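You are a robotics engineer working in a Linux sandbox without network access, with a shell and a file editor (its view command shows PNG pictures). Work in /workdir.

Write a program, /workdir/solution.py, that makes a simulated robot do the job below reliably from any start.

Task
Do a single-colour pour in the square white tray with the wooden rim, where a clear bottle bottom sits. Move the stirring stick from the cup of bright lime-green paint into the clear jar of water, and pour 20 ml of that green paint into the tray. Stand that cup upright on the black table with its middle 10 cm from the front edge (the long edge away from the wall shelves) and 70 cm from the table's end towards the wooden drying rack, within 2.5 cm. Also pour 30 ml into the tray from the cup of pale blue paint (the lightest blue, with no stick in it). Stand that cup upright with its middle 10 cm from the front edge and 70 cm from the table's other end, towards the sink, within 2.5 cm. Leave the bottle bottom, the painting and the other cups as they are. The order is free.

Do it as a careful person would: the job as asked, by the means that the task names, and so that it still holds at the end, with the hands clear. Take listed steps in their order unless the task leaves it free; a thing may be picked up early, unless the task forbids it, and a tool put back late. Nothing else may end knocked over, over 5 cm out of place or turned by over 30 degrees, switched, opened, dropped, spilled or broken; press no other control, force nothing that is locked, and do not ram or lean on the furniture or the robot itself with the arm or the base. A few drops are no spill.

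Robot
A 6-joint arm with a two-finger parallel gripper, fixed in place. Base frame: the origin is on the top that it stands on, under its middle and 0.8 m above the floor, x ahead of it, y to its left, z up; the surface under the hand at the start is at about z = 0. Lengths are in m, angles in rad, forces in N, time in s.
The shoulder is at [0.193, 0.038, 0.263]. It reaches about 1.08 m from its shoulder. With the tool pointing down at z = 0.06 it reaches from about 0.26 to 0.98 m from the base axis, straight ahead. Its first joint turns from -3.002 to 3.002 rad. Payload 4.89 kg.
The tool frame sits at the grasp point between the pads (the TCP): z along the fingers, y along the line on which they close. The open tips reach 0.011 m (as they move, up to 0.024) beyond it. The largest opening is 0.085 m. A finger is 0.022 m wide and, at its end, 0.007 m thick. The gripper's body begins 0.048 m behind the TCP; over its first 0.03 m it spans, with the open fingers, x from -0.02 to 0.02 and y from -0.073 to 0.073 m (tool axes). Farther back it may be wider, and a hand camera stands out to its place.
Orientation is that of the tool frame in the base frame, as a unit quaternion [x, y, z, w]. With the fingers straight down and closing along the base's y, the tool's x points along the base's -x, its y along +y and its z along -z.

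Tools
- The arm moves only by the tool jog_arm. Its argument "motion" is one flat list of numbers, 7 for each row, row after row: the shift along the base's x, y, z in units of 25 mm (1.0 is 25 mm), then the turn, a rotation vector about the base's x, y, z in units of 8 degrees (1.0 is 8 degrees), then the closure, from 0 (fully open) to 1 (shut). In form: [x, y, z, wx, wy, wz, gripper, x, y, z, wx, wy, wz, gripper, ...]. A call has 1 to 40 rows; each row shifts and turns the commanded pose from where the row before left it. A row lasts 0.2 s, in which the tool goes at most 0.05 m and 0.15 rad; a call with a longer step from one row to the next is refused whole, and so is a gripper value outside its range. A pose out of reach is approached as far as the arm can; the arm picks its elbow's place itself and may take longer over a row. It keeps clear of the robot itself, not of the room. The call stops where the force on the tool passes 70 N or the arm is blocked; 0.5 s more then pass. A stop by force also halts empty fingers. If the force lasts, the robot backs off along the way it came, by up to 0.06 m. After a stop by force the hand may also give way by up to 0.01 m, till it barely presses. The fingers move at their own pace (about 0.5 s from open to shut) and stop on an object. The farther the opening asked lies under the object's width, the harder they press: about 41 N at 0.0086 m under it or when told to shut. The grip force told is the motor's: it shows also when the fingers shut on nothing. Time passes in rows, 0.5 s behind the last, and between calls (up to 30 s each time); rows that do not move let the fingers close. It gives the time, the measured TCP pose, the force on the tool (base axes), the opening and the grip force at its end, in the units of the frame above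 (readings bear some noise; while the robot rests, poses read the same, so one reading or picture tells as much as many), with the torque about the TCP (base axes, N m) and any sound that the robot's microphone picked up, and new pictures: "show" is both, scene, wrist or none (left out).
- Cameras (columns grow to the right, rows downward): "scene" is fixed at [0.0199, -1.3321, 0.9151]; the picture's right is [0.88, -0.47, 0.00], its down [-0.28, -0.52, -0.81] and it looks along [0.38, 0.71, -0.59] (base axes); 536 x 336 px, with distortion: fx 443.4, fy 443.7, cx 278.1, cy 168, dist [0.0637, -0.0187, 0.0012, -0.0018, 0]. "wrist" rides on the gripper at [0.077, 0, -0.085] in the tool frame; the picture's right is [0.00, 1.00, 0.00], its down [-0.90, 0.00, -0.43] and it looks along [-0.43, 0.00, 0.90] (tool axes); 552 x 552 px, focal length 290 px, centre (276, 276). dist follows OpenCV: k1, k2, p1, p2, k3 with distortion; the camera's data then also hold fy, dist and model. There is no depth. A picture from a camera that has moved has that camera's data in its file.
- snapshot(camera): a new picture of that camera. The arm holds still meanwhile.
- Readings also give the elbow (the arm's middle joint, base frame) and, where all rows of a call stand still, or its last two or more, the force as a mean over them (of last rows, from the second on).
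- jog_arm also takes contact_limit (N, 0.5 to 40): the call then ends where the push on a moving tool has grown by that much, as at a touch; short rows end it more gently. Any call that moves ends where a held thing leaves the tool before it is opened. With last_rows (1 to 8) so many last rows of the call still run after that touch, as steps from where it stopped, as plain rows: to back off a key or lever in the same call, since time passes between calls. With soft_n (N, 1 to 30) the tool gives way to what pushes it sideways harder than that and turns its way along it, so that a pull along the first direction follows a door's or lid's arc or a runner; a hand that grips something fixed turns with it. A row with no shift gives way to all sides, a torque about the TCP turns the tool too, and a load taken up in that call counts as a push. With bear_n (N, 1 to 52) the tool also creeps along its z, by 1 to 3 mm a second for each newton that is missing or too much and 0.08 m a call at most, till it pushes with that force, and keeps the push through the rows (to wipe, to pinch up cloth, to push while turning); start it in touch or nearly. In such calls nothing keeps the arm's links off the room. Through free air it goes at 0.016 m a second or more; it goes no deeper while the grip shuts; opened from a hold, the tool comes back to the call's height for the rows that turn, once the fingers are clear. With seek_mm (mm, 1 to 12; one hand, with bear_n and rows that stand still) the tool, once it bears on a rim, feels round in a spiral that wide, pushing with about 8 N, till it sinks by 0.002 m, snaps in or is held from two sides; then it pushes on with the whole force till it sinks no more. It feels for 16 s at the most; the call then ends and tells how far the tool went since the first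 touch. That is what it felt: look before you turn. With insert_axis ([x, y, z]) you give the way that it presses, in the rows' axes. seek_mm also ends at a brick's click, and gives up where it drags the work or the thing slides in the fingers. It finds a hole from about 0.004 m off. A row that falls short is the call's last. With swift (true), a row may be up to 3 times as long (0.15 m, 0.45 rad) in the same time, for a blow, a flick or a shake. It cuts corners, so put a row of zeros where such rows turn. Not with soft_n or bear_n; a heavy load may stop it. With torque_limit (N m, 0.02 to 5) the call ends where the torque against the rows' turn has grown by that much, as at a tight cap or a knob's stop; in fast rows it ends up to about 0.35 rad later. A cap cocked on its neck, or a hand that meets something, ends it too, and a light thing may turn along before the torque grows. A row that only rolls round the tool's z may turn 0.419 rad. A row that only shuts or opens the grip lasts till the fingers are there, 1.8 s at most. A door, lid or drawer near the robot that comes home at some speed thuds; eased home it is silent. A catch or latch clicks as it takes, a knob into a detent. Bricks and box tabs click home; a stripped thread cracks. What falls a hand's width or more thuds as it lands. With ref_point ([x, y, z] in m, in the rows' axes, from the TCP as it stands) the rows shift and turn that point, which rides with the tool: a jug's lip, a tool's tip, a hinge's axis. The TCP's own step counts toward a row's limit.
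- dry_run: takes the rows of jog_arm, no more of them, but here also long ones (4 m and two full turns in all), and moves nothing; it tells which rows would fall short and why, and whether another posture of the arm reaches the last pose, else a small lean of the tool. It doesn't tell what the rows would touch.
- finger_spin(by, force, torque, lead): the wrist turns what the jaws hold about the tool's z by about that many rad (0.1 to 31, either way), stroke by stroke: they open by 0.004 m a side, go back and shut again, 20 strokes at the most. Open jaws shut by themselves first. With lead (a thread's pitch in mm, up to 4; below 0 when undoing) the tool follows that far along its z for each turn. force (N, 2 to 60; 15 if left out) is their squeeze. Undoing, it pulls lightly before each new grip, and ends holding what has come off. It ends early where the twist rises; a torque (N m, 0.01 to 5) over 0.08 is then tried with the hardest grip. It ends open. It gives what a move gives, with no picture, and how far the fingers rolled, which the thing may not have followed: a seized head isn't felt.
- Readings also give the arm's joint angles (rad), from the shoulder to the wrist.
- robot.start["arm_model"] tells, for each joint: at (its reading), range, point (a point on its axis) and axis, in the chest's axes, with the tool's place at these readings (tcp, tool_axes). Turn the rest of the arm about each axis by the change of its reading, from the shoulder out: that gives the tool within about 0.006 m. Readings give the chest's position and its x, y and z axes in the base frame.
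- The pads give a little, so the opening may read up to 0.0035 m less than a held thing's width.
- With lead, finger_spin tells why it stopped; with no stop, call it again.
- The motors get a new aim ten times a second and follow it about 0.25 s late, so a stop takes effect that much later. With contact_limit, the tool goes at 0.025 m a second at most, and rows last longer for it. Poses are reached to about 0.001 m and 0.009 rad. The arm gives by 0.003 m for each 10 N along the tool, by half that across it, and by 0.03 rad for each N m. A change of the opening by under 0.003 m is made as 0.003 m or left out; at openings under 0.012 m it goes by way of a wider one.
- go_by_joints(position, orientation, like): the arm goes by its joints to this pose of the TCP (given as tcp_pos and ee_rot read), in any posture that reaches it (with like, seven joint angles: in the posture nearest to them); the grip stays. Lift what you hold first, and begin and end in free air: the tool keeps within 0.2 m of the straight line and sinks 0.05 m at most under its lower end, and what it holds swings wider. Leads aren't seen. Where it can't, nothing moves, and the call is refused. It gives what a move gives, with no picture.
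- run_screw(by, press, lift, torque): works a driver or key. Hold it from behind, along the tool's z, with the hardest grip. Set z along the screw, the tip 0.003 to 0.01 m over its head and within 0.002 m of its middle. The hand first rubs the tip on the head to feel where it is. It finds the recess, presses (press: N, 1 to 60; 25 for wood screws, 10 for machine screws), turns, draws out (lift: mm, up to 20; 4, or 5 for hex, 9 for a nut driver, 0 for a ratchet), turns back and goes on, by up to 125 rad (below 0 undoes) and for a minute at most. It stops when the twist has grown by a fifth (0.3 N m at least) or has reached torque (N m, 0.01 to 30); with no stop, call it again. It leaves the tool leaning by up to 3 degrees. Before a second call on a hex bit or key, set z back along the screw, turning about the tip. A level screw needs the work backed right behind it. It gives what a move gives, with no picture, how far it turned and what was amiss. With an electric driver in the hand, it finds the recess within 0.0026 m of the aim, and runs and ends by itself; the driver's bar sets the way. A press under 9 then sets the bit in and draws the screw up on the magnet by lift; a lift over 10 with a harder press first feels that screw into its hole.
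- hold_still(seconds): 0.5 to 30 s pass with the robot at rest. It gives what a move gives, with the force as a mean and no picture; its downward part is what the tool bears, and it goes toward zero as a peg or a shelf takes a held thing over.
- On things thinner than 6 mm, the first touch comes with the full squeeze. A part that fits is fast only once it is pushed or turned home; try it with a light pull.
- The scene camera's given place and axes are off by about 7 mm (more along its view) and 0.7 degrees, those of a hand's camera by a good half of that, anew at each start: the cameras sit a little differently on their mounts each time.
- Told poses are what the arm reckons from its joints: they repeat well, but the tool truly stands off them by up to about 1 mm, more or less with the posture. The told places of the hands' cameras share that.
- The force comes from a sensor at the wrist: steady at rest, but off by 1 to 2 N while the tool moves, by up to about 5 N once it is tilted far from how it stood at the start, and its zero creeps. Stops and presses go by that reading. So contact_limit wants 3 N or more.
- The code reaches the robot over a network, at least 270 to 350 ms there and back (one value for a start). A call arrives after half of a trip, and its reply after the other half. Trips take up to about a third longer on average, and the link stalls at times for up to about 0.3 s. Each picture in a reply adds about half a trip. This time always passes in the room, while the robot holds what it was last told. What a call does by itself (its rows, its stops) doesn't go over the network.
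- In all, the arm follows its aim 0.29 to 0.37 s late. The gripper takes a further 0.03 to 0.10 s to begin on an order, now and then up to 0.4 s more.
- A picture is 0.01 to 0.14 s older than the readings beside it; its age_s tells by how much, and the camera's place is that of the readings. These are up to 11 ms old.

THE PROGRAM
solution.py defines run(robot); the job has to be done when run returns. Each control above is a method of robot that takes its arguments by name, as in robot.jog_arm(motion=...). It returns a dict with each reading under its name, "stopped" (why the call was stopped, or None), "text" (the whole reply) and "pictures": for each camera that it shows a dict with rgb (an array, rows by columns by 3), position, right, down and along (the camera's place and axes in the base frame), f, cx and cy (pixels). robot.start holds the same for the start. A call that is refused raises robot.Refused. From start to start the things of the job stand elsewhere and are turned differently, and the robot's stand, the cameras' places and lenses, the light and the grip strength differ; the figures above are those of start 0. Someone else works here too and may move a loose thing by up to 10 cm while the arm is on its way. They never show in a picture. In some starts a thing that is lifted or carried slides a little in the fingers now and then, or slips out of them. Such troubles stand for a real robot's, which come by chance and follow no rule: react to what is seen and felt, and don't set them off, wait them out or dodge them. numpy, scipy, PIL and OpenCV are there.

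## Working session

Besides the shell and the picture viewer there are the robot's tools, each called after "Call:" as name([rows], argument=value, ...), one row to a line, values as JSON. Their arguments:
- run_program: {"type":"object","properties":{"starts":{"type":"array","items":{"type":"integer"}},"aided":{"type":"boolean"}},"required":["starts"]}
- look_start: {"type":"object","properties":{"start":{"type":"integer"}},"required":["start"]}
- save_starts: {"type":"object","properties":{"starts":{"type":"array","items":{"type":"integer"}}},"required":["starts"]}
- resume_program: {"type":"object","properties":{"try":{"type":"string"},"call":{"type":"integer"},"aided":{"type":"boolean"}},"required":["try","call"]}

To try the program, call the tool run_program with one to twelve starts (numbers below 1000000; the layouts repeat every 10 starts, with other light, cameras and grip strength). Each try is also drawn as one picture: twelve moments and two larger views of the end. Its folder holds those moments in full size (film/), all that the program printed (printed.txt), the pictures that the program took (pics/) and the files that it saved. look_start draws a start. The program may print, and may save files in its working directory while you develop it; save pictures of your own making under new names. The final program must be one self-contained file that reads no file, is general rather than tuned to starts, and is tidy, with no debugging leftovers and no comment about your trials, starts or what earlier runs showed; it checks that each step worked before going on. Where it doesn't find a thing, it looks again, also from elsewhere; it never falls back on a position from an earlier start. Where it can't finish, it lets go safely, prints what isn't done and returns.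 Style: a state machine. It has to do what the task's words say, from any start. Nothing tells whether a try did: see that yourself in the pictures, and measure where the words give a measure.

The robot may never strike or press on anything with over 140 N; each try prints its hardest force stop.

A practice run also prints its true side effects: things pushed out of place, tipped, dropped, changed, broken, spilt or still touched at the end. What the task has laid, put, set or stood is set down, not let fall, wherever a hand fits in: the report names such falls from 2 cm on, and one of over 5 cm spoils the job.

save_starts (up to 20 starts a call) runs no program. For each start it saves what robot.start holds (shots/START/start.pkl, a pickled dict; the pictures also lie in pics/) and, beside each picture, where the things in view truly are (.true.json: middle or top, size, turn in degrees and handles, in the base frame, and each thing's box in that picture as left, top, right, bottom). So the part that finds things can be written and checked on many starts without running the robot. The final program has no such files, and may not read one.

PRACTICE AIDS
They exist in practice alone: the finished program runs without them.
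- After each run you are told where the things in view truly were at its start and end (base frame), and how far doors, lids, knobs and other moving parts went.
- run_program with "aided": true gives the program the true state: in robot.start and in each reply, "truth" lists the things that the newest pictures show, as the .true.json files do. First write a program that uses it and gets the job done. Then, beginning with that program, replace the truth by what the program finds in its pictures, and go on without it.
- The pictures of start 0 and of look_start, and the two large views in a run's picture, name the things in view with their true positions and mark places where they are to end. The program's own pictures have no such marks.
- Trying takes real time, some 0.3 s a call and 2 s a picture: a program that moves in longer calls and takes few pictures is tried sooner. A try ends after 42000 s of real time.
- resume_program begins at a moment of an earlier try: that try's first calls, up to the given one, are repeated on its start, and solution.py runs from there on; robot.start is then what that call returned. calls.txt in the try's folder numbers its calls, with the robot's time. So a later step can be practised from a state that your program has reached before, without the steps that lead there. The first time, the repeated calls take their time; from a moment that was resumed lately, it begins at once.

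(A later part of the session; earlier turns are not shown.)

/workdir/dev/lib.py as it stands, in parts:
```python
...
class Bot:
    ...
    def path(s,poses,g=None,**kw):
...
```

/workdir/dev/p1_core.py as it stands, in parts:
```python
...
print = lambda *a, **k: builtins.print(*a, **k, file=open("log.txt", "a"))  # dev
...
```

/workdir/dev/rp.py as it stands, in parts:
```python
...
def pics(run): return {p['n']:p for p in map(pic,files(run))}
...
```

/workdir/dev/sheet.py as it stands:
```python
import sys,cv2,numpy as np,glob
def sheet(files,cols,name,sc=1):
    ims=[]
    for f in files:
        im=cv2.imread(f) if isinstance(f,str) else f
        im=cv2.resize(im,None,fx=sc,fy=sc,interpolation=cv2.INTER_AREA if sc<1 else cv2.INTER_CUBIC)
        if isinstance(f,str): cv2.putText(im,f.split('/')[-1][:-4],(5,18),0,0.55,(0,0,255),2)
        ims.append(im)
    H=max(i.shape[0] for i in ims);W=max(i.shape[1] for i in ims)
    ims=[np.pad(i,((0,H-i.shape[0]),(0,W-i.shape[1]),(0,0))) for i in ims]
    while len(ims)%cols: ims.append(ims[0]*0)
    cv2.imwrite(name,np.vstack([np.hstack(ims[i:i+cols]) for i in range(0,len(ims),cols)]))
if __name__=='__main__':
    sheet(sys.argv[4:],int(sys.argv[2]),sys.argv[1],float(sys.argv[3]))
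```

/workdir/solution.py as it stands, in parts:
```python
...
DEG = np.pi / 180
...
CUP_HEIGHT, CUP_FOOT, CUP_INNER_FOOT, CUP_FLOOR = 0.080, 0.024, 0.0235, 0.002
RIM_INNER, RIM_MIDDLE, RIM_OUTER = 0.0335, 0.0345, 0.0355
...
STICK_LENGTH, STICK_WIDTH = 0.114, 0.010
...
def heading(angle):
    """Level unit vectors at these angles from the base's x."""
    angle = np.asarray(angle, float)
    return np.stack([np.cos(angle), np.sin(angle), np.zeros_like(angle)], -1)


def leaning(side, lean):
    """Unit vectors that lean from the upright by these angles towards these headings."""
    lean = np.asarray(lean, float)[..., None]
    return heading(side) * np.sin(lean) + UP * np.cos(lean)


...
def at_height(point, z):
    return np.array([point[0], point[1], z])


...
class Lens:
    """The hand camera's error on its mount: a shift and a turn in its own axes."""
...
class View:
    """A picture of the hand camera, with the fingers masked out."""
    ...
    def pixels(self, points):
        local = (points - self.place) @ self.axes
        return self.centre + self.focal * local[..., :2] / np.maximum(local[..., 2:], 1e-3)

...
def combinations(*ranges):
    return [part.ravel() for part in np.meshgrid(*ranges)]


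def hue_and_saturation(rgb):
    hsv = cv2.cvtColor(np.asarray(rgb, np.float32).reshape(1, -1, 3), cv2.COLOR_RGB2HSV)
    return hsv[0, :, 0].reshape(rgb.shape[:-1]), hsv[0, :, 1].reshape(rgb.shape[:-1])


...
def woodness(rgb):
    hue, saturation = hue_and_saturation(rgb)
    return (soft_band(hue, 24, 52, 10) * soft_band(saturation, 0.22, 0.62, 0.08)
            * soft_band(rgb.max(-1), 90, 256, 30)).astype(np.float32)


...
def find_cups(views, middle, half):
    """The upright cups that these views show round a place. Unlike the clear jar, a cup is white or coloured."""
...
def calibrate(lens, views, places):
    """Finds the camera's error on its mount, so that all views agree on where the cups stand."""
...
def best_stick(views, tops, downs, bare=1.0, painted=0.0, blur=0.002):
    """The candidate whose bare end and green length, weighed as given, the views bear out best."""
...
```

Call:
run_program(starts=[20,21,22,23,24,25,26,27,28,29])

```text
start 20: the program ran to its end; ended at 561 s after 299 calls; force stops 0; side effects: none; picture: runs/025_start20/film.png
truly, at the start (base frame, m): rinse water jar middle [0.401, -0.364, 0.05], turned 84.0 degrees; green paint cup middle [0.563, -0.146, 0.04], turned -45.0 degrees; lipped pouring panel middle [0.552, -0.58, 0.011], turned -45.0 degrees; painting table middle [0.778, -0.353, -0.4], turned -45.0 degrees; pale blue paint cup middle [0.924, -0.522, 0.04], turned -45.0 degrees
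truly, at the end (base frame, m): rinse water jar middle [0.401, -0.364, 0.05], turned 84.0 degrees; green paint cup middle [0.318, -0.46, 0.04], turned -88.0 degrees; lipped pouring panel middle [0.552, -0.58, 0.011], turned -45.0 degrees; painting table middle [0.778, -0.353, -0.4], turned -45.0 degrees; pale blue paint cup middle [0.67, -0.813, 0.04], turned -68.0 degrees; painting spatula middle [0.82, -0.563, 0.01], turned -124.0 degrees; spare bottle bottom middle [0.551, -0.579, 0.029], turned -45.0 degrees; aqua stirring stick middle [0.905, -0.704, 0.053], turned -62.0 degrees; aqua paint cup middle [0.9, -0.694, 0.04], turned -45.0 degrees; blue paint cup middle [0.911, -0.61, 0.04], turned -45.0 degrees; blue stirring stick middle [0.928, -0.603, 0.056], turned 10.0 degrees; teal paint cup middle [0.996, -0.581, 0.04], turned -45.0 degrees; teal stirring stick middle [1.006, -0.588, 0.053], turned -32.0 degrees; white stirring stick middle [1.02, -0.505, 0.057], turned -120.0 degrees; wet painting middle [0.747, -0.313, 0.015], turned -43.0 degrees; white paint cup middle [1.031, -0.488, 0.04], turned -45.0 degrees
check_stick: the stick does not show in the jar
check_stick: the stick does not show in the jar
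check_stick: the stick does not show in the jar
check_stick: the stick does not show in the jar
check_stick: the stick does not show in the jar
check_stick: the stick does not show in the jar
Not done: moving the stick into the jar.
Poured about 20 of 20 ml of the green paint.
Poured about 29 of 30 ml of the pale blue paint.

start 21: the program ran to its end; ended at 475 s after 262 calls; force stops 0; side effects: none; picture: runs/025_start21/film.png
truly, at the start (base frame, m): green stirring stick middle [0.569, -0.086, 0.053], turned -60.0 degrees; rinse water jar middle [0.453, -0.34, 0.05], turned 50.0 degrees; green paint cup middle [0.563, -0.076, 0.04], turned -45.0 degrees; lipped pouring panel middle [0.552, -0.509, 0.011], turned -45.0 degrees; painting table middle [0.778, -0.283, -0.4], turned -45.0 degrees; pale blue paint cup middle [0.924, -0.451, 0.04], turned -45.0 degrees; turquoise stirring stick middle [0.381, 0.017, 0.053], turned 58.0 degrees; turquoise paint cup middle [0.375, 0.007, 0.04], turned -45.0 degrees; spare bottle bottom middle [0.551, -0.508, 0.029], turned -45.0 degrees
truly, at the end (base frame, m): rinse water jar middle [0.453, -0.34, 0.05], turned 50.0 degrees; green paint cup middle [0.314, -0.39, 0.04], turned 38.0 degrees; lipped pouring panel middle [0.552, -0.509, 0.011], turned -45.0 degrees; painting table middle [0.778, -0.283, -0.4], turned -45.0 degrees; pale blue paint cup middle [0.675, -0.744, 0.04], turned -83.0 degrees; painting spatula middle [0.82, -0.493, 0.01], turned -124.0 degrees; aqua stirring stick middle [0.905, -0.634, 0.053], turned -62.0 degrees; aqua paint cup middle [0.9, -0.623, 0.04], turned -45.0 degrees; spare bottle bottom middle [0.551, -0.508, 0.029], turned -45.0 degrees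; blue paint cup middle [0.911, -0.54, 0.04], turned -45.0 degrees; blue stirring stick middle [0.928, -0.533, 0.056], turned 10.0 degrees; teal paint cup middle [0.996, -0.51, 0.04], turned -45.0 degrees
pick_stick: a move ended early: stopped in row 7: the held thing left the tool; the commanded pose is now the measured one
Poured about 22 of 20 ml of the green paint.
Poured about 28 of 30 ml of the pale blue paint.

start 22: the program ran to its end; ended at 423 s after 237 calls; force stops 0; side effects: none; picture: runs/025_start22/film.png
truly, at the start (base frame, m): green stirring stick middle [0.569, -0.086, 0.053], turned -60.0 degrees; rinse water jar middle [0.47, -0.32, 0.05], turned -154.0 degrees; green paint cup middle [0.563, -0.076, 0.04], turned -45.0 degrees; lipped pouring panel middle [0.552, -0.509, 0.011], turned -45.0 degrees; painting table middle [0.778, -0.283, -0.4], turned -45.0 degrees; pale blue paint cup middle [0.924, -0.451, 0.04], turned -45.0 degrees; turquoise stirring stick middle [0.381, 0.017, 0.053], turned 58.0 degrees; turquoise paint cup middle [0.375, 0.007, 0.04], turned -45.0 degrees
truly, at the end (base frame, m): rinse water jar middle [0.47, -0.32, 0.05], turned -154.0 degrees; green paint cup middle [0.317, -0.39, 0.04], turned -105.0 degrees; lipped pouring panel middle [0.552, -0.509, 0.011], turned -45.0 degrees; painting table middle [0.778, -0.283, -0.4], turned -45.0 degrees; pale blue paint cup middle [0.667, -0.739, 0.04], turned -83.0 degrees; spare bottle bottom middle [0.551, -0.508, 0.029], turned -45.0 degrees; painting spatula middle [0.82, -0.493, 0.01], turned -124.0 degrees; aqua stirring stick middle [0.905, -0.634, 0.053], turned -62.0 degrees; aqua paint cup middle [0.9, -0.623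, 0.04], turned -45.0 degrees; blue paint cup middle [0.911, -0.54, 0.04], turned -45.0 degrees; blue stirring stick middle [0.928, -0.533, 0.056], turned 10.0 degrees
Poured about 16 of 20 ml of the green paint.
Poured about 29 of 30 ml of the pale blue paint.

start 23: the program ran to its end; ended at 448 s after 260 calls; force stops 0; side effects: none; picture: runs/025_start23/film.png
truly, at the start (base frame, m): green stirring stick middle [0.569, -0.086, 0.053], turned -60.0 degrees; rinse water jar middle [0.448, -0.213, 0.05], turned -17.0 degrees; green paint cup middle [0.563, -0.076, 0.04], turned -45.0 degrees; lipped pouring panel middle [0.552, -0.509, 0.011], turned -45.0 degrees; painting table middle [0.778, -0.283, -0.4], turned -45.0 degrees; pale blue paint cup middle [0.924, -0.451, 0.04], turned -45.0 degrees; turquoise stirring stick middle [0.381, 0.017, 0.053], turned 58.0 degrees; turquoise paint cup middle [0.375, 0.007, 0.04], turned -45.0 degrees; navy stirring stick middle [0.326, 0.128, 0.053], turned 105.0 degrees; navy paint cup middle [0.329, 0.117, 0.04], turned -45.0 degrees; painted bottle bottom middle [0.662, 0.003, 0.023], turned -28.0 degrees; wet painting middle [0.747, -0.242, 0.015], turned -43.0 degrees
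truly, at the end (base frame, m): rinse water jar middle [0.448, -0.213, 0.05], turned -17.0 degrees; green paint cup middle [0.316, -0.389, 0.04], turned -105.0 degrees; lipped pouring panel middle [0.552, -0.509, 0.011], turned -45.0 degrees; painting table middle [0.778, -0.283, -0.4], turned -45.0 degrees; pale blue paint cup middle [0.668, -0.74, 0.04], turned -82.0 degrees; spare bottle bottom middle [0.551, -0.508, 0.029], turned -45.0 degrees; painting spatula middle [0.82, -0.493, 0.01], turned -124.0 degrees; aqua stirring stick middle [0.905, -0.634, 0.053], turned -62.0 degrees; aqua paint cup middle [0.9, -0.623, 0.04], turned -45.0 degrees; blue paint cup middle [0.911, -0.54, 0.04], turned -45.0 degrees; blue stirring stick middle [0.928, -0.533, 0.056], turned 10.0 degrees
Poured about 20 of 20 ml of the green paint.
Poured about 30 of 30 ml of the pale blue paint.

start 24: the program ran to its end; ended at 458 s after 266 calls; force stops 0; side effects: none; picture: runs/025_start24/film.png
truly, at the start (base frame, m): green stirring stick middle [0.534, -0.121, 0.053], turned -60.0 degrees; rinse water jar middle [0.404, -0.234, 0.05], turned -74.0 degrees; green paint cup middle [0.528, -0.111, 0.04], turned -45.0 degrees; lipped pouring panel middle [0.516, -0.544, 0.011], turned -45.0 degrees; painting table middle [0.742, -0.318, -0.4], turned -45.0 degrees; pale blue paint cup middle [0.889, -0.487, 0.04], turned -45.0 degrees
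truly, at the end (base frame, m): rinse water jar middle [0.404, -0.234, 0.05], turned -75.0 degrees; green paint cup middle [0.284, -0.425, 0.04], turned -105.0 degrees; lipped pouring panel middle [0.516, -0.544, 0.011], turned -45.0 degrees; painting table middle [0.742, -0.318, -0.4], turned -45.0 degrees; pale blue paint cup middle [0.637, -0.778, 0.04], turned 21.0 degrees; painting spatula middle [0.784, -0.528, 0.01], turned -124.0 degrees; aqua stirring stick middle [0.869, -0.669, 0.053], turned -62.0 degrees; aqua paint cup middle [0.864, -0.659, 0.04], turned -45.0 degrees; blue paint cup middle [0.876, -0.575, 0.04], turned -45.0 degrees; blue stirring stick middle [0.892, -0.568, 0.056], turned 10.0 degrees
Poured about 20 of 20 ml of the green paint.
Poured about 30 of 30 ml of the pale blue paint.

start 25: the program ran to its end; ended at 442 s after 270 calls; force stops 0; side effects: none; picture: runs/025_start25/film.png
truly, at the start (base frame, m): green stirring stick middle [0.569, -0.086, 0.053], turned -60.0 degrees; rinse water jar middle [0.463, -0.184, 0.05], turned 110.0 degrees; green paint cup middle [0.563, -0.076, 0.04], turned -45.0 degrees; lipped pouring panel middle [0.552, -0.509, 0.011], turned -45.0 degrees; painting table middle [0.778, -0.283, -0.4], turned -45.0 degrees; pale blue paint cup middle [0.924, -0.451, 0.04], turned -45.0 degrees; turquoise stirring stick middle [0.381, 0.017, 0.053], turned 58.0 degrees; turquoise paint cup middle [0.375, 0.007, 0.04], turned -45.0 degrees; spare bottle bottom middle [0.551, -0.508, 0.029], turned -45.0 degrees
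truly, at the end (base frame, m): green stirring stick middle [0.46, -0.188, 0.05], turned -59.0 degrees; rinse water jar middle [0.463, -0.184, 0.05], turned 110.0 degrees; green paint cup middle [0.316, -0.393, 0.04], turned -104.0 degrees; lipped pouring panel middle [0.552, -0.509, 0.011], turned -45.0 degrees; painting table middle [0.778, -0.283, -0.4], turned -45.0 degrees; pale blue paint cup middle [0.675, -0.749, 0.04], turned -82.0 degrees; aqua stirring stick middle [0.905, -0.634, 0.053], turned -62.0 degrees; painting spatula middle [0.82, -0.493, 0.01], turned -124.0 degrees; aqua paint cup middle [0.9, -0.623, 0.04], turned -45.0 degrees; spare bottle bottom middle [0.551, -0.508, 0.029], turned -45.0 degrees; blue paint cup middle [0.911, -0.54, 0.04], turned -45.0 degrees; blue stirring stick middle [0.928, -0.533, 0.056], turned 10.0 degrees; teal stirring stick middle [1.006, -0.517, 0.053], turned -32.0 degrees; teal paint cup middle [0.996, -0.51, 0.04], turned -45.0 degrees; white stirring stick middle [1.02, -0.434, 0.057], turned -120.0 degrees
Poured about 22 of 20 ml of the green paint.
Poured about 30 of 30 ml of the pale blue paint.

start 26: the program ran to its end; ended at 464 s after 283 calls; force stops 0; side effects: none; picture: runs/025_start26/film.png
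truly, at the start (base frame, m): green stirring stick middle [0.569, -0.086, 0.053], turned -60.0 degrees; rinse water jar middle [0.4, -0.159, 0.05], turned -66.0 degrees; green paint cup middle [0.563, -0.076, 0.04], turned -45.0 degrees; lipped pouring panel middle [0.552, -0.509, 0.011], turned -45.0 degrees; painting table middle [0.778, -0.283, -0.4], turned -45.0 degrees; pale blue paint cup middle [0.924, -0.451, 0.04], turned -45.0 degrees; turquoise stirring stick middle [0.381, 0.017, 0.053], turned 58.0 degrees; wet painting middle [0.747, -0.242, 0.015], turned -43.0 degrees; turquoise paint cup middle [0.375, 0.007, 0.04], turned -45.0 degrees; painted bottle bottom middle [0.662, 0.003, 0.023], turned -28.0 degrees; spare bottle bottom middle [0.551, -0.508, 0.029], turned -45.0 degrees
truly, at the end (base frame, m): green stirring stick middle [0.398, -0.161, 0.05], turned -84.0 degrees; rinse water jar middle [0.4, -0.159, 0.05], turned -66.0 degrees; green paint cup middle [0.317, -0.39, 0.04], turned -105.0 degrees; lipped pouring panel middle [0.552, -0.509, 0.011], turned -45.0 degrees; painting table middle [0.778, -0.283, -0.4], turned -45.0 degrees; pale blue paint cup middle [0.673, -0.745, 0.04], turned -83.0 degrees; aqua stirring stick middle [0.905, -0.634, 0.053], turned -62.0 degrees; painting spatula middle [0.82, -0.493, 0.01], turned -124.0 degrees; aqua paint cup middle [0.9, -0.623, 0.04], turned -45.0 degrees; spare bottle bottom middle [0.551, -0.508, 0.029], turned -45.0 degrees; blue paint cup middle [0.911, -0.54, 0.04], turned -45.0 degrees; blue stirring stick middle [0.928, -0.533, 0.056], turned 10.0 degrees; teal stirring stick middle [1.006, -0.517, 0.053], turned -32.0 degrees; teal paint cup middle [0.996, -0.51, 0.04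], turned -45.0 degrees; white stirring stick middle [1.02, -0.434, 0.057], turned -120.0 degrees
truly, parts that move: spinner plate turns from 0 (shut) to 360 (open) degrees: 0 at the start, 0 to 0 on the way, 0 at the end
Poured about 20 of 20 ml of the green paint.
Poured about 30 of 30 ml of the pale blue paint.

start 27: the program ran to its end; ended at 433 s after 260 calls; force stops 0; side effects: none; picture: runs/025_start27/film.png
truly, at the start (base frame, m): green stirring stick middle [0.569, -0.086, 0.053], turned -60.0 degrees; rinse water jar middle [0.403, -0.171, 0.05], turned -50.0 degrees; green paint cup middle [0.563, -0.076, 0.04], turned -45.0 degrees; lipped pouring panel middle [0.552, -0.509, 0.011], turned -45.0 degrees; painting table middle [0.778, -0.283, -0.4], turned -45.0 degrees; pale blue paint cup middle [0.924, -0.451, 0.04], turned -45.0 degrees; wet painting middle [0.747, -0.242, 0.015], turned -43.0 degrees; painted bottle bottom middle [0.662, 0.003, 0.023], turned -28.0 degrees
truly, at the end (base frame, m): rinse water jar middle [0.403, -0.171, 0.05], turned -50.0 degrees; green paint cup middle [0.314, -0.392, 0.04], turned -105.0 degrees; lipped pouring panel middle [0.552, -0.509, 0.011], turned -45.0 degrees; painting table middle [0.778, -0.283, -0.4], turned -45.0 degrees; pale blue paint cup middle [0.671, -0.745, 0.04], turned -82.0 degrees; painting spatula middle [0.82, -0.493, 0.01], turned -124.0 degrees; aqua stirring stick middle [0.905, -0.634, 0.053], turned -62.0 degrees; aqua paint cup middle [0.9, -0.623, 0.04], turned -45.0 degrees; spare bottle bottom middle [0.551, -0.508, 0.029], turned -45.0 degrees; blue paint cup middle [0.911, -0.54, 0.04], turned -45.0 degrees; teal stirring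 stick middle [1.006, -0.517, 0.053], turned -32.0 degrees; teal paint cup middle [0.996, -0.51, 0.04], turned -45.0 degrees
Poured about 19 of 20 ml of the green paint.
Poured about 30 of 30 ml of the pale blue paint.

start 28: the program ran to its end; ended at 444 s after 253 calls; force stops 0; side effects: none; picture: runs/025_start28/film.png
truly, at the start (base frame, m): green stirring stick middle [0.569, -0.086, 0.053], turned -60.0 degrees; rinse water jar middle [0.379, -0.204, 0.05], turned 3.0 degrees; green paint cup middle [0.563, -0.076, 0.04], turned -45.0 degrees; lipped pouring panel middle [0.552, -0.509, 0.011], turned -45.0 degrees; painting table middle [0.778, -0.283, -0.4], turned -45.0 degrees; pale blue paint cup middle [0.924, -0.452, 0.04], turned -45.0 degrees; spare bottle bottom middle [0.55, -0.508, 0.029], turned -45.0 degrees
truly, at the end (base frame, m): rinse water jar middle [0.379, -0.204, 0.05], turned 3.0 degrees; green paint cup middle [0.317, -0.392, 0.04], turned -105.0 degrees; lipped pouring panel middle [0.552, -0.509, 0.011], turned -45.0 degrees; painting table middle [0.778, -0.283, -0.4], turned -45.0 degrees; pale blue paint cup middle [0.67, -0.743, 0.04], turned -77.0 degrees; painting spatula middle [0.82, -0.493, 0.01], turned -124.0 degrees; aqua stirring stick middle [0.905, -0.634, 0.053], turned -62.0 degrees; aqua paint cup middle [0.9, -0.624, 0.04], turned -45.0 degrees; blue paint cup middle [0.911, -0.54, 0.04], turned -45.0 degrees; blue stirring stick middle [0.928, -0.533, 0.056], turned 10.0 degrees; teal stirring stick middle [1.006, -0.518, 0.053], turned -32.0 degrees; teal paint cup middle [0.996, -0.511, 0.04], turned -45.0 degrees
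Poured about 22 of 20 ml of the green paint.
Poured about 30 of 30 ml of the pale blue paint.

start 29: the program ran to its end; ended at 550 s after 289 calls; force stops 0; side effects: none; picture: runs/025_start29/film.png
truly, at the start (base frame, m): green stirring stick middle [0.937, -0.342, 0.053], turned 165.0 degrees; rinse water jar middle [1.001, -0.171, 0.05], turned 104.0 degrees; green paint cup middle [0.948, -0.345, 0.04], turned -180.0 degrees; lipped pouring panel middle [0.65, -0.03, 0.011], turned -180.0 degrees; painting table middle [0.65, -0.35, -0.4], turned -180.0 degrees; pale blue paint cup middle [0.427, -0.334, 0.04], turned -180.0 degrees; white stirring stick middle [0.372, -0.414, 0.057], turned 105.0 degrees; white paint cup middle [0.376, -0.433, 0.04], turned 180.0 degrees; teal stirring stick middle [0.323, -0.345, 0.053], turned -167.0 degrees; teal paint cup middle [0.334, -0.343, 0.04], turned 180.0 degrees; clean cup middle [0.44, -0.65, 0.04], turned -180.0 degrees; medium pump middle [0.28, -0.759, 0.199], slid to -0.0 (shut 0.0, open 0.025); blue stirring stick middle [0.367, -0.279, 0.056], turned -125.0 degrees; clean cup middle [0.53, -0.68, 0.04], turned -180.0 degrees; blue paint cup middle [0.374, -0.262, 0.04], turned -180.0 degrees; pump collar middle [0.28, -0.775, 0.085], turned -180.0 degrees
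truly, at the end (base frame, m): rinse water jar middle [1.001, -0.171, 0.05], turned 104.0 degrees; green paint cup middle [0.905, 0.051, 0.04], turned -155.0 degrees; lipped pouring panel middle [0.65, -0.03, 0.011], turned -180.0 degrees; painting table middle [0.65, -0.35, -0.4], turned -180.0 degrees; pale blue paint cup middle [0.401, 0.051, 0.04], turned 120.0 degrees; painting spatula middle [0.472, -0.231, 0.01], turned 101.0 degrees; aqua paint cup middle [0.323, -0.195, 0.04], turned 180.0 degrees; blue paint cup middle [0.374, -0.262, 0.04], turned -180.0 degrees; blue stirring stick middle [0.367, -0.279, 0.056], turned -125.0 degrees; spare bottle bottom middle [0.652, -0.03, 0.029], turned -180.0 degrees; teal paint cup middle [0.334, -0.343, 0.04], turned 180.0 degrees; white paint cup middle [0.376, -0.433, 0.04], turned 180.0 degrees; plastic paint spreader middle [0.12, -0.32, 0.005], turned -110.0 degrees
truly, parts that move: medium pump slides from 0 (shut) to 25 (open) mm: -0 at the start, -0 to -0 on the way, -0 at the end; torch igniter slides from 0 (shut) to 5 (open) mm: -0 at the start, -0 to -0 on the way, -0 at the end; torch gas knob turns from 0 (shut) to 90 (open) degrees: 0 at the start, 0 to 0 on the way, 0 at the end
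check_stick: the stick does not show in the jar
check_stick: the stick does not show in the jar
check_stick: the stick does not show in the jar
Poured about 20 of 20 ml of the green paint.
Poured about 28 of 30 ml of the pale blue paint.
```

```bash
cd /workdir && for s in 20 29 22; do ls runs/025_start$s; ls runs/025_start$s/pics | wc -l; done; sed -n 1,75p runs/025_start20/calls.txt | cut -c1-170
```

```text
calls.txt
film
film.png
pics
printed.txt
solution.py
266
calls.txt
film
film.png
pics
printed.txt
solution.py
250
calls.txt
film
film.png
pics
printed.txt
solution.py
212
1 4.5 s jog_arm
2 4.8 s snapshot
3 8.1 s jog_arm
4 8.4 s snapshot
5 11.7 s jog_arm
6 12.0 s snapshot
7 20.7 s jog_arm
8 21.0 s snapshot
9 25.4 s jog_arm
10 25.8 s snapshot
11 46.3 s jog_arm
12 46.6 s snapshot
13 50.0 s jog_arm
14 50.4 s snapshot
15 54.2 s jog_arm
16 54.5 s snapshot
17 58.0 s jog_arm
18 58.3 s snapshot
19 63.6 s jog_arm
20 64.0 s snapshot
21 67.5 s jog_arm
22 67.9 s snapshot
23 81.3 s jog_arm
24 81.7 s snapshot
25 85.2 s jog_arm
26 85.5 s snapshot
27 87.4 s jog_arm
28 89.8 s jog_arm
29 91.0 s jog_arm
30 95.0 s jog_arm
31 95.2 s snapshot
32 98.8 s jog_arm
33 99.1 s snapshot
34 112.5 s jog_arm
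35 112.8 s snapshot
36 116.4 s jog_arm
37 116.8 s snapshot
38 118.5 s jog_arm
39 121.0 s jog_arm
40 122.2 s jog_arm
41 126.2 s jog_arm
42 126.5 s snapshot
43 130.1 s jog_arm
44 130.4 s snapshot
45 143.6 s jog_arm
46 144.0 s snapshot
47 147.5 s jog_arm
48 147.9 s snapshot
49 149.7 s jog_arm
50 152.1 s jog_arm
51 153.3 s jog_arm
52 157.3 s jog_arm
53 157.6 s snapshot
54 161.3 s jog_arm
55 161.7 s snapshot
56 175.3 s jog_arm
57 175.6 s snapshot
58 179.2 s jog_arm
59 179.6 s snapshot
60 181.4 s jog_arm
61 183.8 s jog_arm
62 185.0 s jog_arm
63 189.0 s jog_arm
64 189.3 s snapshot
65 193.0 s jog_arm
66 193.3 s snapshot
67 206.7 s jog_arm
68 207.1 s snapshot
69 210.7 s jog_arm
70 211.0 s snapshot
71 212.8 s jog_arm
72 215.2 s jog_arm
73 216.4 s jog_arm
74 220.4 s jog_arm
75 220.7 s snapshot
```

View /workdir/runs/025_start20/film.png

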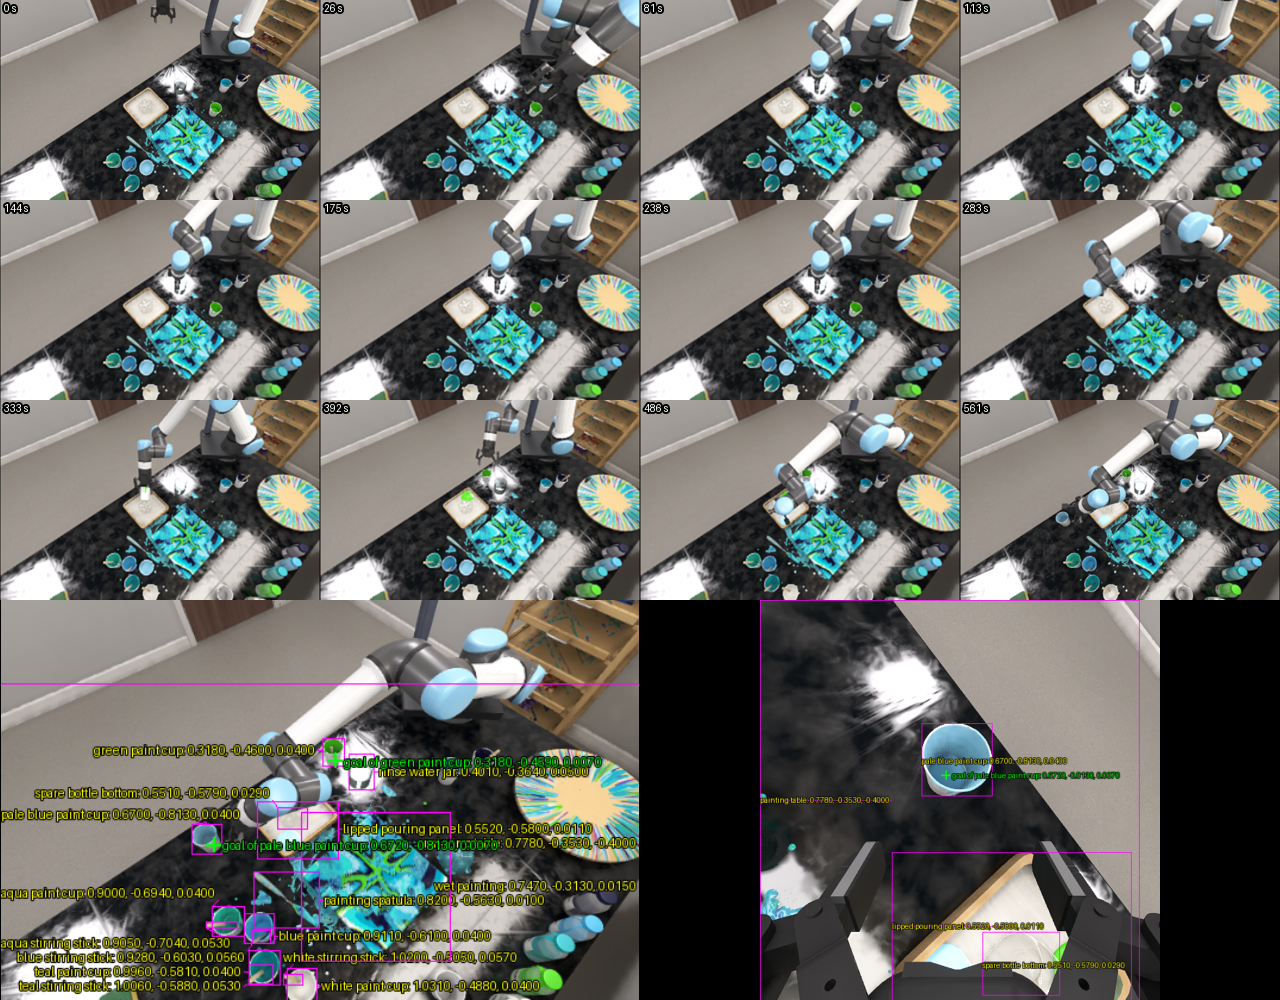

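```bash
cd /workdir && cat dev/rp.py && ls runs/025_start20/pics | head -50 | tr '\n' ' '
```

```text
import sys,glob,json,cv2,numpy as np,os
sys.path.insert(0,'/workdir/dev')
from sheet import sheet
def files(run): return sorted(glob.glob(sorted(glob.glob(f'/workdir/runs/{run}*'))[0]+'/pics/*_wrist.png'))
def pic(f):
    p=json.load(open(f[:-4]+'.json')); p={k:np.array(v) if isinstance(v,list) else v for k,v in p.items()}; p['rgb']=cv2.imread(f)[...,::-1].copy(); p['n']=int(os.path.basename(f)[:3]); return p
def pics(run): return {p['n']:p for p in map(pic,files(run))}
def show(run,ns,cols,sc,crop=None):
    P=pics(run); ims=[]
    for n in (ns or P):
        if n in P:
            im=P[n]['rgb'][...,::-1].copy()
            if crop: im=im[crop[1]:crop[3],crop[0]:crop[2]].copy()
            cv2.putText(im,str(n),(5,25),0,0.9,(0,0,255),2); ims.append(im)
    sheet(ims,cols,'/workdir/pics/a.png',sc)
if __name__=='__main__':
    a=sys.argv
    if len(a)==2: print(list(pics(a[1])))
    else: show(a[1],eval(a[2]),int(a[3]),float(a[4]),eval(a[5]) if len(a)>5 else None)
000_scene.json 000_scene.png 000_wrist.json 000_wrist.png 002_wrist.json 002_wrist.png 005_wrist.json 005_wrist.png 007_wrist.json 007_wrist.png 010_wrist.json 010_wrist.png 012_wrist.json 012_wrist.png 016_wrist.json 016_wrist.png 018_wrist.json 018_wrist.png 021_wrist.json 021_wrist.png 023_wrist.json 023_wrist.png 026_wrist.json 026_wrist.png 028_wrist.json 028_wrist.png 031_wrist.json 031_wrist.png 033_wrist.json 033_wrist.png 040_wrist.json 040_wrist.png 042_wrist.json 042_wrist.png 045_wrist.json 045_wrist.png 047_wrist.json 047_wrist.png 054_wrist.json 054_wrist.png 056_wrist.json 056_wrist.png 059_wrist.json 059_wrist.png 061_wrist.json 061_wrist.png 067_wrist.json 067_wrist.png 070_wrist.json 070_wrist.png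 
```

```bash
cd /workdir && python3 dev/rp.py 025_start20 '[21,23,26,28,40,42]' 3 0.9
```

```text
(no output)
```

View /workdir/pics/a.png

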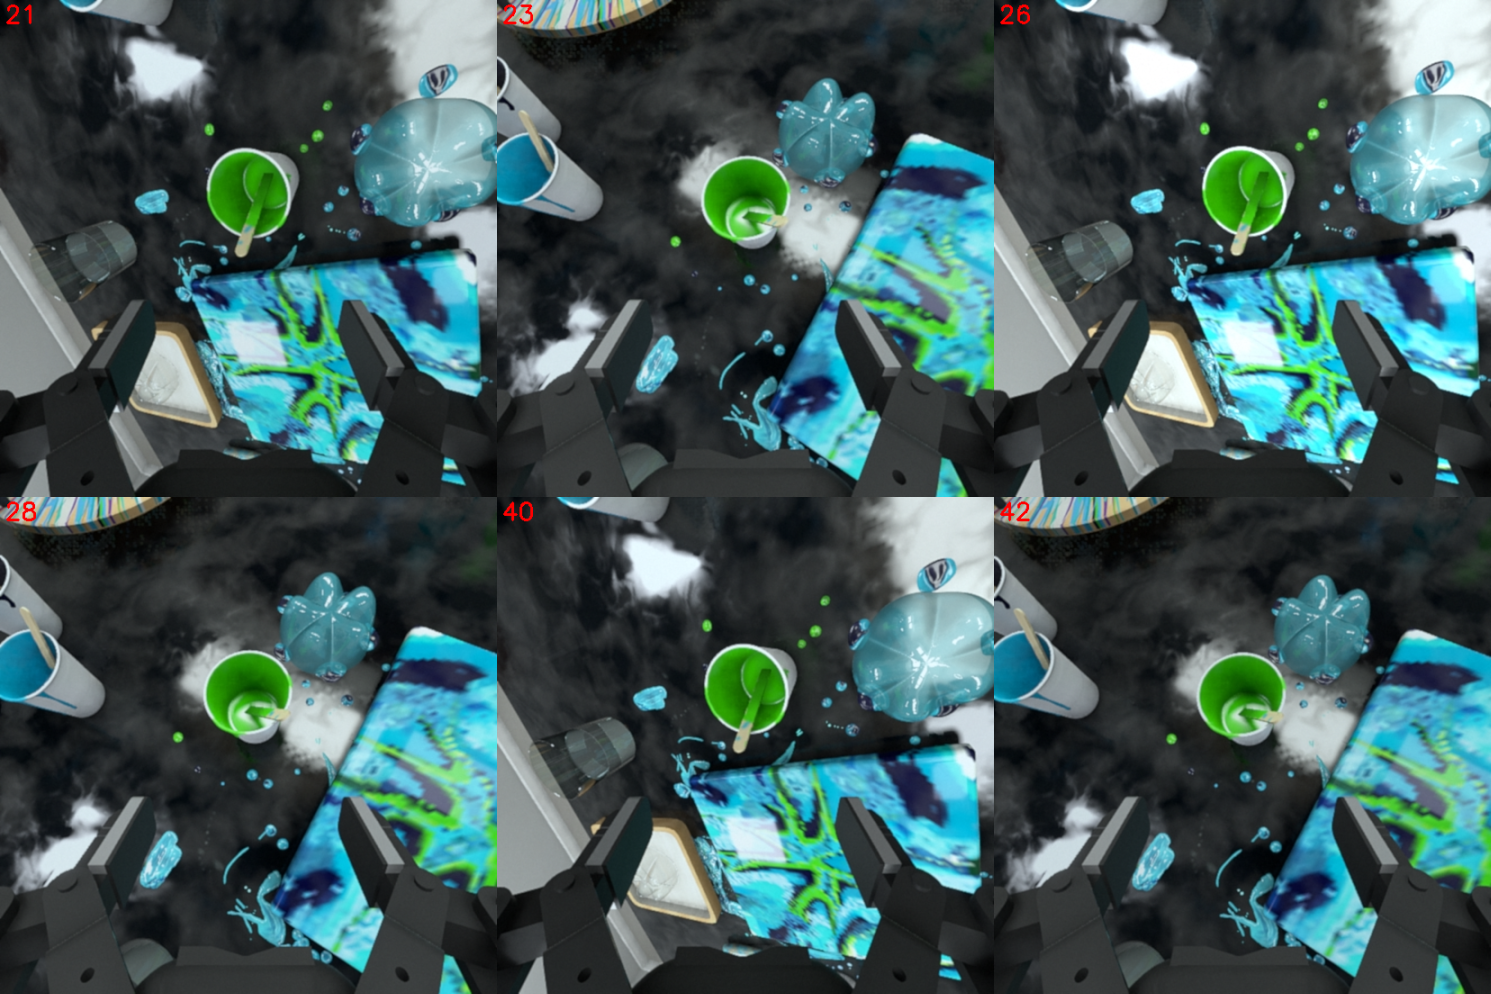

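```bash
cd /workdir && cat > dev/t_stick20.py <<'EOF'
import sys; sys.path.insert(0,'/workdir'); sys.path.insert(0,'/workdir/dev')
from solution import *
import solution as S, rp
P=rp.pics('025_start20'); lens=Lens()
views=[View(P[n],lens) for n in (2,5,7,10,12,16,18,21,23)]
cups=find_cups(views,np.array([.55,-.3,0]),.6); calibrate(lens,views,[c.place for c in cups]); print(lens.error)
vs=[View(P[n],lens) for n in (21,23)]
cup=find_cups(vs,np.array([.563,-.146,0]),.1)[0]; print(cup)
side, lean = combinations(np.arange(0, 360, 2) * DEG, np.arange(14, 40) * DEG)
up = leaning(side, lean)
above_rim = STICK_LENGTH - (CUP_HEIGHT - 0.003) / np.cos(lean)
tops = at_height(cup.place, CUP_HEIGHT) + (RIM_INNER - 0.002) * heading(side) + up * above_rim[:, None]
for v in (vs,vs[:1],vs[1:]): print(best_stick(v,tops,-up))
ims=[]
for v in vs:
    c=v.pixels(at_height(cup.place,.08)).astype(int)
    sl=np.s_[c[1]-80:c[1]+80,c[0]-80:c[0]+80]
    h,s=hue_and_saturation(v.rgb)
    ims+= [cv2.resize(x,None,fx=3,fy=3,interpolation=0) for x in (v.rgb[sl][...,::-1].astype(np.uint8), np.dstack([woodness(v.rgb)[sl]*255]*3).astype(np.uint8))]
cv2.imwrite('/workdir/pics/a.png',np.vstack([np.hstack(ims[:2]),np.hstack(ims[2:])]))
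v=vs[0]; h,s=hue_and_saturation(v.rgb)
for y in range(255,285,3): x=int(275-(y-255)*.3); print(y,v.rgb[y,x],h[y,x].round(),s[y,x].round(2))
EOF
python3 dev/t_stick20.py
```

```text
[ 0.00097034 -0.00356569 -0.00042268 -0.00766416 -0.00085106  0.00266236]
Cup(place=array([ 0.56389773, -0.14569622,  0.        ]), hue=105.24576568603516, saturation=0.9932470321655273, stick=None, bare=False)
Stick(top=array([ 0.58591975, -0.18383946,  0.1017269 ]), down=array([-0.25     ,  0.4330127, -0.8660254]), score=0.12940816581249237)
Stick(top=array([ 0.58591975, -0.18383946,  0.1017269 ]), down=array([-0.25     ,  0.4330127, -0.8660254]), score=0.24206295609474182)
Stick(top=array([ 0.58578413, -0.18360457,  0.10631909]), down=array([-0.21130913,  0.36599815, -0.90630779]), score=0.01940467208623886)
255 [ 83. 149. 150.] 181.0 0.45
258 [136. 164. 147.] 144.0 0.17
261 [169. 169. 138.] 60.0 0.18
264 [173. 171. 136.] 57.0 0.21
267 [169. 171. 140.] 64.0 0.18
270 [160. 170. 145.] 84.0 0.15
273 [172. 174. 142.] 64.0 0.18
276 [176. 173. 138.] 55.0 0.22
279 [175. 173. 139.] 57.0 0.21
282 [179. 178. 145.] 58.0 0.19
```

View /workdir/pics/a.png

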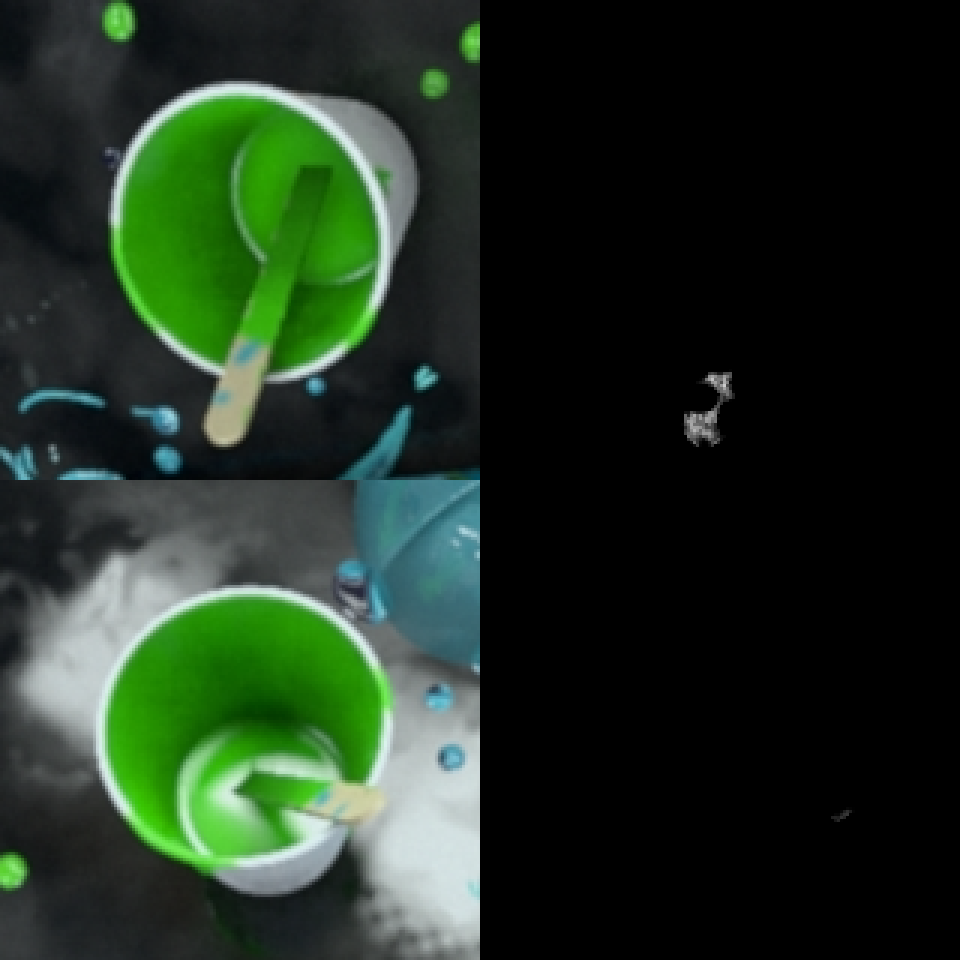

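```bash
cd /workdir && ls shots | sort -n | tr '\n' ' '; ls runs | tr '\n' ' '; du -sh runs; df -h /workdir | tail -1; nproc; ls dev
```

```text
0 1 2 3 4 5 6 7 8 9 10 11 12 13 14 15 16 17 18 19 002_start1 003_start1 004_start1 005_start1 006_start1 007_start1 008_start0 008_start9 009_start11 009_start19 009_start2 009_start3 009_start4 009_start5 009_start6 009_start7 009_start8 010_start1 011_start1 012_start1 013_start1 014_start1 015_start1 016_start1 016_start2 016_start9 017_start1 017_start2 017_start9 018_start1 018_start2 019_start0 019_start1 019_start11 019_start12 019_start2 019_start3 019_start4 019_start5 019_start6 019_start7 019_start8 019_start9 020_start1 020_start11 020_start12 020_start13 020_start2 020_start3 020_start4 020_start5 020_start6 020_start7 020_start8 020_start9 021_start1 021_start14 021_start15 021_start2 021_start3 021_start4 021_start5 021_start6 021_start7 021_start8 022_start14 022_start15 022_start2 022_start3 022_start4 022_start5 022_start6 022_start7 022_start8 022_start9 023_start1 023_start10 023_start4 023_start7 023_start9 024_start1 024_start10 024_start13 024_start15 024_start19 024_start2 024_start4 024_start6 024_start7 024_start9 025_start20 025_start21 025_start22 025_start23 025_start24 025_start25 025_start26 025_start27 025_start28 025_start29 4.2G	runs
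/dev/vda        252G  5.6G   76G   7% /
2
__pycache__
build.sh
dump.py
lens.pkl
lib.py
logsheet.py
mont.py
ov.py
p1_core.py
p2_vision.py
p3_scene.py
p4_job.py
param.json
pourdata.py
ring0.py
ring1.py
rp.py
sheet.py
sumlog.py
t2.py
t3.py
t_areas.py
t_cmp.py
t_col.py
t_cups.py
t_film.py
t_jar9.py
t_jarstat.py
t_lev2.py
t_lev3.py
t_level.py
t_plan.py
t_pud.py
t_pud2.py
t_pud3.py
t_rim.py
t_stick.py
t_stick20.py
t_table.py
t_view.py
t_view2.py
tail_both.py
tail_dump.py
tail_fault.py
truth.py
```

```bash
cd /workdir && sed -n 20,90p runs/025_start29/calls.txt | awk '{printf "%s:%s:%s ", $1,$2,substr($4,1,4)}'; python3 dev/rp.py 025_start29
```

```text
20:69.7:jog_ 21:70.0:snap 22:75.7:jog_ 23:76.0:snap 24:92.5:jog_ 25:92.8:snap 26:95.8:jog_ 27:96.1:snap 28:98.0:jog_ 29:99.9:jog_ 30:101.0:jog_ 31:103.8:jog_ 32:104.0:snap 33:113.2:jog_ 34:115.4:jog_ 35:115.7:snap 36:129.4:jog_ 37:129.7:snap 38:138.8:jog_ 39:142.5:jog_ 40:142.8:snap 41:144.6:jog_ 42:146.5:jog_ 43:147.7:jog_ 44:150.6:jog_ 45:150.9:snap 46:160.0:jog_ 47:162.1:jog_ 48:162.4:snap 49:176.3:jog_ 50:176.7:snap 51:185.7:jog_ 52:189.5:jog_ 53:189.8:snap 54:191.6:jog_ 55:193.5:jog_ 56:194.6:jog_ 57:197.5:jog_ 58:197.8:snap 59:206.9:jog_ 60:209.0:jog_ 61:209.3:snap 62:217.6:jog_ 63:217.9:snap 64:219.6:jog_ 65:222.5:jog_ 66:224.1:jog_ 67:228.0:jog_ 68:230.9:jog_ 69:231.2:snap 70:232.9:jog_ 71:233.2:snap 72:237.0:jog_ 73:240.9:jog_ 74:242.3:jog_ 75:245.0:jog_ 76:246.5:jog_ 77:260.0:jog_ 78:260.3:snap 79:263.4:jog_ 80:263.7:snap 81:267.2:jog_ 82:267.5:snap 83:276.6:jog_ 84:279.2:jog_ 85:279.5:snap 86:288.9:jog_ 87:290.4:jog_ 88:290.7:snap 89:293.8:jog_ 90:295.3:jog_ [0, 2, 5, 7, 10, 12, 16, 18, 21, 25, 28, 31, 34, 36, 43, 47, 50, 54, 60, 64, 67, 71, 77, 81, 83, 90, 92, 101, 103, 105, 109, 112, 117, 119, 121, 124, 126, 128,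 130, 132, 134, 136, 138, 141, 143, 145, 147, 149, 151, 153, 155, 157, 159, 162, 164, 166, 168, 170, 172, 174, 176, 178, 180, 182, 185, 187, 189, 191, 193, 195, 200, 206, 208, 211, 213, 217, 219, 222, 224, 226, 228, 230, 232, 234, 237, 240, 242, 244, 246, 248, 250, 252, 254, 256, 258, 260, 262, 264, 266, 269, 271, 273, 275, 277, 279, 281, 283, 285, 287, 289, 291, 293, 295, 297, 300, 302, 304, 306, 310, 317, 319, 321, 323, 325]
```

Call:
save_starts(starts=[100,101,102,103,104,105,106,107,108,109,110,111,112,113,114,115,116,117,118,119])

```text
shots/100: start.pkl, pics/000_scene.true.json, pics/000_wrist.true.json
shots/101: start.pkl, pics/000_scene.true.json, pics/000_wrist.true.json
shots/102: start.pkl, pics/000_scene.true.json, pics/000_wrist.true.json
shots/103: start.pkl, pics/000_scene.true.json, pics/000_wrist.true.json
shots/104: start.pkl, pics/000_scene.true.json, pics/000_wrist.true.json
shots/105: start.pkl, pics/000_scene.true.json, pics/000_wrist.true.json
shots/106: start.pkl, pics/000_scene.true.json, pics/000_wrist.true.json
shots/107: start.pkl, pics/000_scene.true.json, pics/000_wrist.true.json
shots/108: start.pkl, pics/000_scene.true.json, pics/000_wrist.true.json
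shots/109: start.pkl, pics/000_scene.true.json, pics/000_wrist.true.json
shots/110: start.pkl, pics/000_scene.true.json, pics/000_wrist.true.json
shots/111: start.pkl, pics/000_scene.true.json, pics/000_wrist.true.json
shots/112: start.pkl, pics/000_scene.true.json, pics/000_wrist.true.json
shots/113: start.pkl, pics/000_scene.true.json, pics/000_wrist.true.json
shots/114: start.pkl, pics/000_scene.true.json, pics/000_wrist.true.json
shots/115: start.pkl, pics/000_scene.true.json, pics/000_wrist.true.json
shots/116: start.pkl, pics/000_scene.true.json, pics/000_wrist.true.json
shots/117: start.pkl, pics/000_scene.true.json, pics/000_wrist.true.json
shots/118: start.pkl, pics/000_scene.true.json, pics/000_wrist.true.json
shots/119: start.pkl, pics/000_scene.true.json, pics/000_wrist.true.json
```

Call:
save_starts(starts=[120,121,122,123,124,125,126,127,128,129,130,131,132,133,134,135,136,137,138,139])

```text
shots/120: start.pkl, pics/000_scene.true.json, pics/000_wrist.true.json
shots/121: start.pkl, pics/000_scene.true.json, pics/000_wrist.true.json
shots/122: start.pkl, pics/000_scene.true.json, pics/000_wrist.true.json
shots/123: start.pkl, pics/000_scene.true.json, pics/000_wrist.true.json
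shots/124: start.pkl, pics/000_scene.true.json, pics/000_wrist.true.json
shots/125: start.pkl, pics/000_scene.true.json, pics/000_wrist.true.json
shots/126: start.pkl, pics/000_scene.true.json, pics/000_wrist.true.json
shots/127: start.pkl, pics/000_scene.true.json, pics/000_wrist.true.json
shots/128: start.pkl, pics/000_scene.true.json, pics/000_wrist.true.json
shots/129: start.pkl, pics/000_scene.true.json, pics/000_wrist.true.json
shots/130: start.pkl, pics/000_scene.true.json, pics/000_wrist.true.json
shots/131: start.pkl, pics/000_scene.true.json, pics/000_wrist.true.json
shots/132: start.pkl, pics/000_scene.true.json, pics/000_wrist.true.json
shots/133: start.pkl, pics/000_scene.true.json, pics/000_wrist.true.json
shots/134: start.pkl, pics/000_scene.true.json, pics/000_wrist.true.json
shots/135: start.pkl, pics/000_scene.true.json, pics/000_wrist.true.json
shots/136: start.pkl, pics/000_scene.true.json, pics/000_wrist.true.json
shots/137: start.pkl, pics/000_scene.true.json, pics/000_wrist.true.json
shots/138: start.pkl, pics/000_scene.true.json, pics/000_wrist.true.json
shots/139: start.pkl, pics/000_scene.true.json, pics/000_wrist.true.json
```

Call:
save_starts(starts=[140,141,142,143,144,145,146,147,148,149,150,151,152,153,154,155,156,157,158,159])

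```text
shots/140: start.pkl, pics/000_scene.true.json, pics/000_wrist.true.json
shots/141: start.pkl, pics/000_scene.true.json, pics/000_wrist.true.json
shots/142: start.pkl, pics/000_scene.true.json, pics/000_wrist.true.json
shots/143: start.pkl, pics/000_scene.true.json, pics/000_wrist.true.json
shots/144: start.pkl, pics/000_scene.true.json, pics/000_wrist.true.json
shots/145: start.pkl, pics/000_scene.true.json, pics/000_wrist.true.json
shots/146: start.pkl, pics/000_scene.true.json, pics/000_wrist.true.json
shots/147: start.pkl, pics/000_scene.true.json, pics/000_wrist.true.json
shots/148: start.pkl, pics/000_scene.true.json, pics/000_wrist.true.json
shots/149: start.pkl, pics/000_scene.true.json, pics/000_wrist.true.json
shots/150: start.pkl, pics/000_scene.true.json, pics/000_wrist.true.json
shots/151: start.pkl, pics/000_scene.true.json, pics/000_wrist.true.json
shots/152: start.pkl, pics/000_scene.true.json, pics/000_wrist.true.json
shots/153: start.pkl, pics/000_scene.true.json, pics/000_wrist.true.json
shots/154: start.pkl, pics/000_scene.true.json, pics/000_wrist.true.json
shots/155: start.pkl, pics/000_scene.true.json, pics/000_wrist.true.json
shots/156: start.pkl, pics/000_scene.true.json, pics/000_wrist.true.json
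shots/157: start.pkl, pics/000_scene.true.json, pics/000_wrist.true.json
shots/158: start.pkl, pics/000_scene.true.json, pics/000_wrist.true.json
shots/159: start.pkl, pics/000_scene.true.json, pics/000_wrist.true.json
```

```bash
cd /workdir && cat > dev/t_wb0.py <<'EOF'
import sys; sys.path.insert(0,'/workdir/dev')
import cv2,numpy as np
from sheet import sheet
ims=[]
for s in range(100,160):
    im=cv2.imread(f'/workdir/shots/{s}/pics/000_wrist.png'); cv2.putText(im,str(s),(5,45),0,1.5,(0,0,255),3); ims.append(im)
sheet(ims,10,'/workdir/pics/a.png',0.3)
EOF
python3 dev/t_wb0.py
```

```text
(no output)
```

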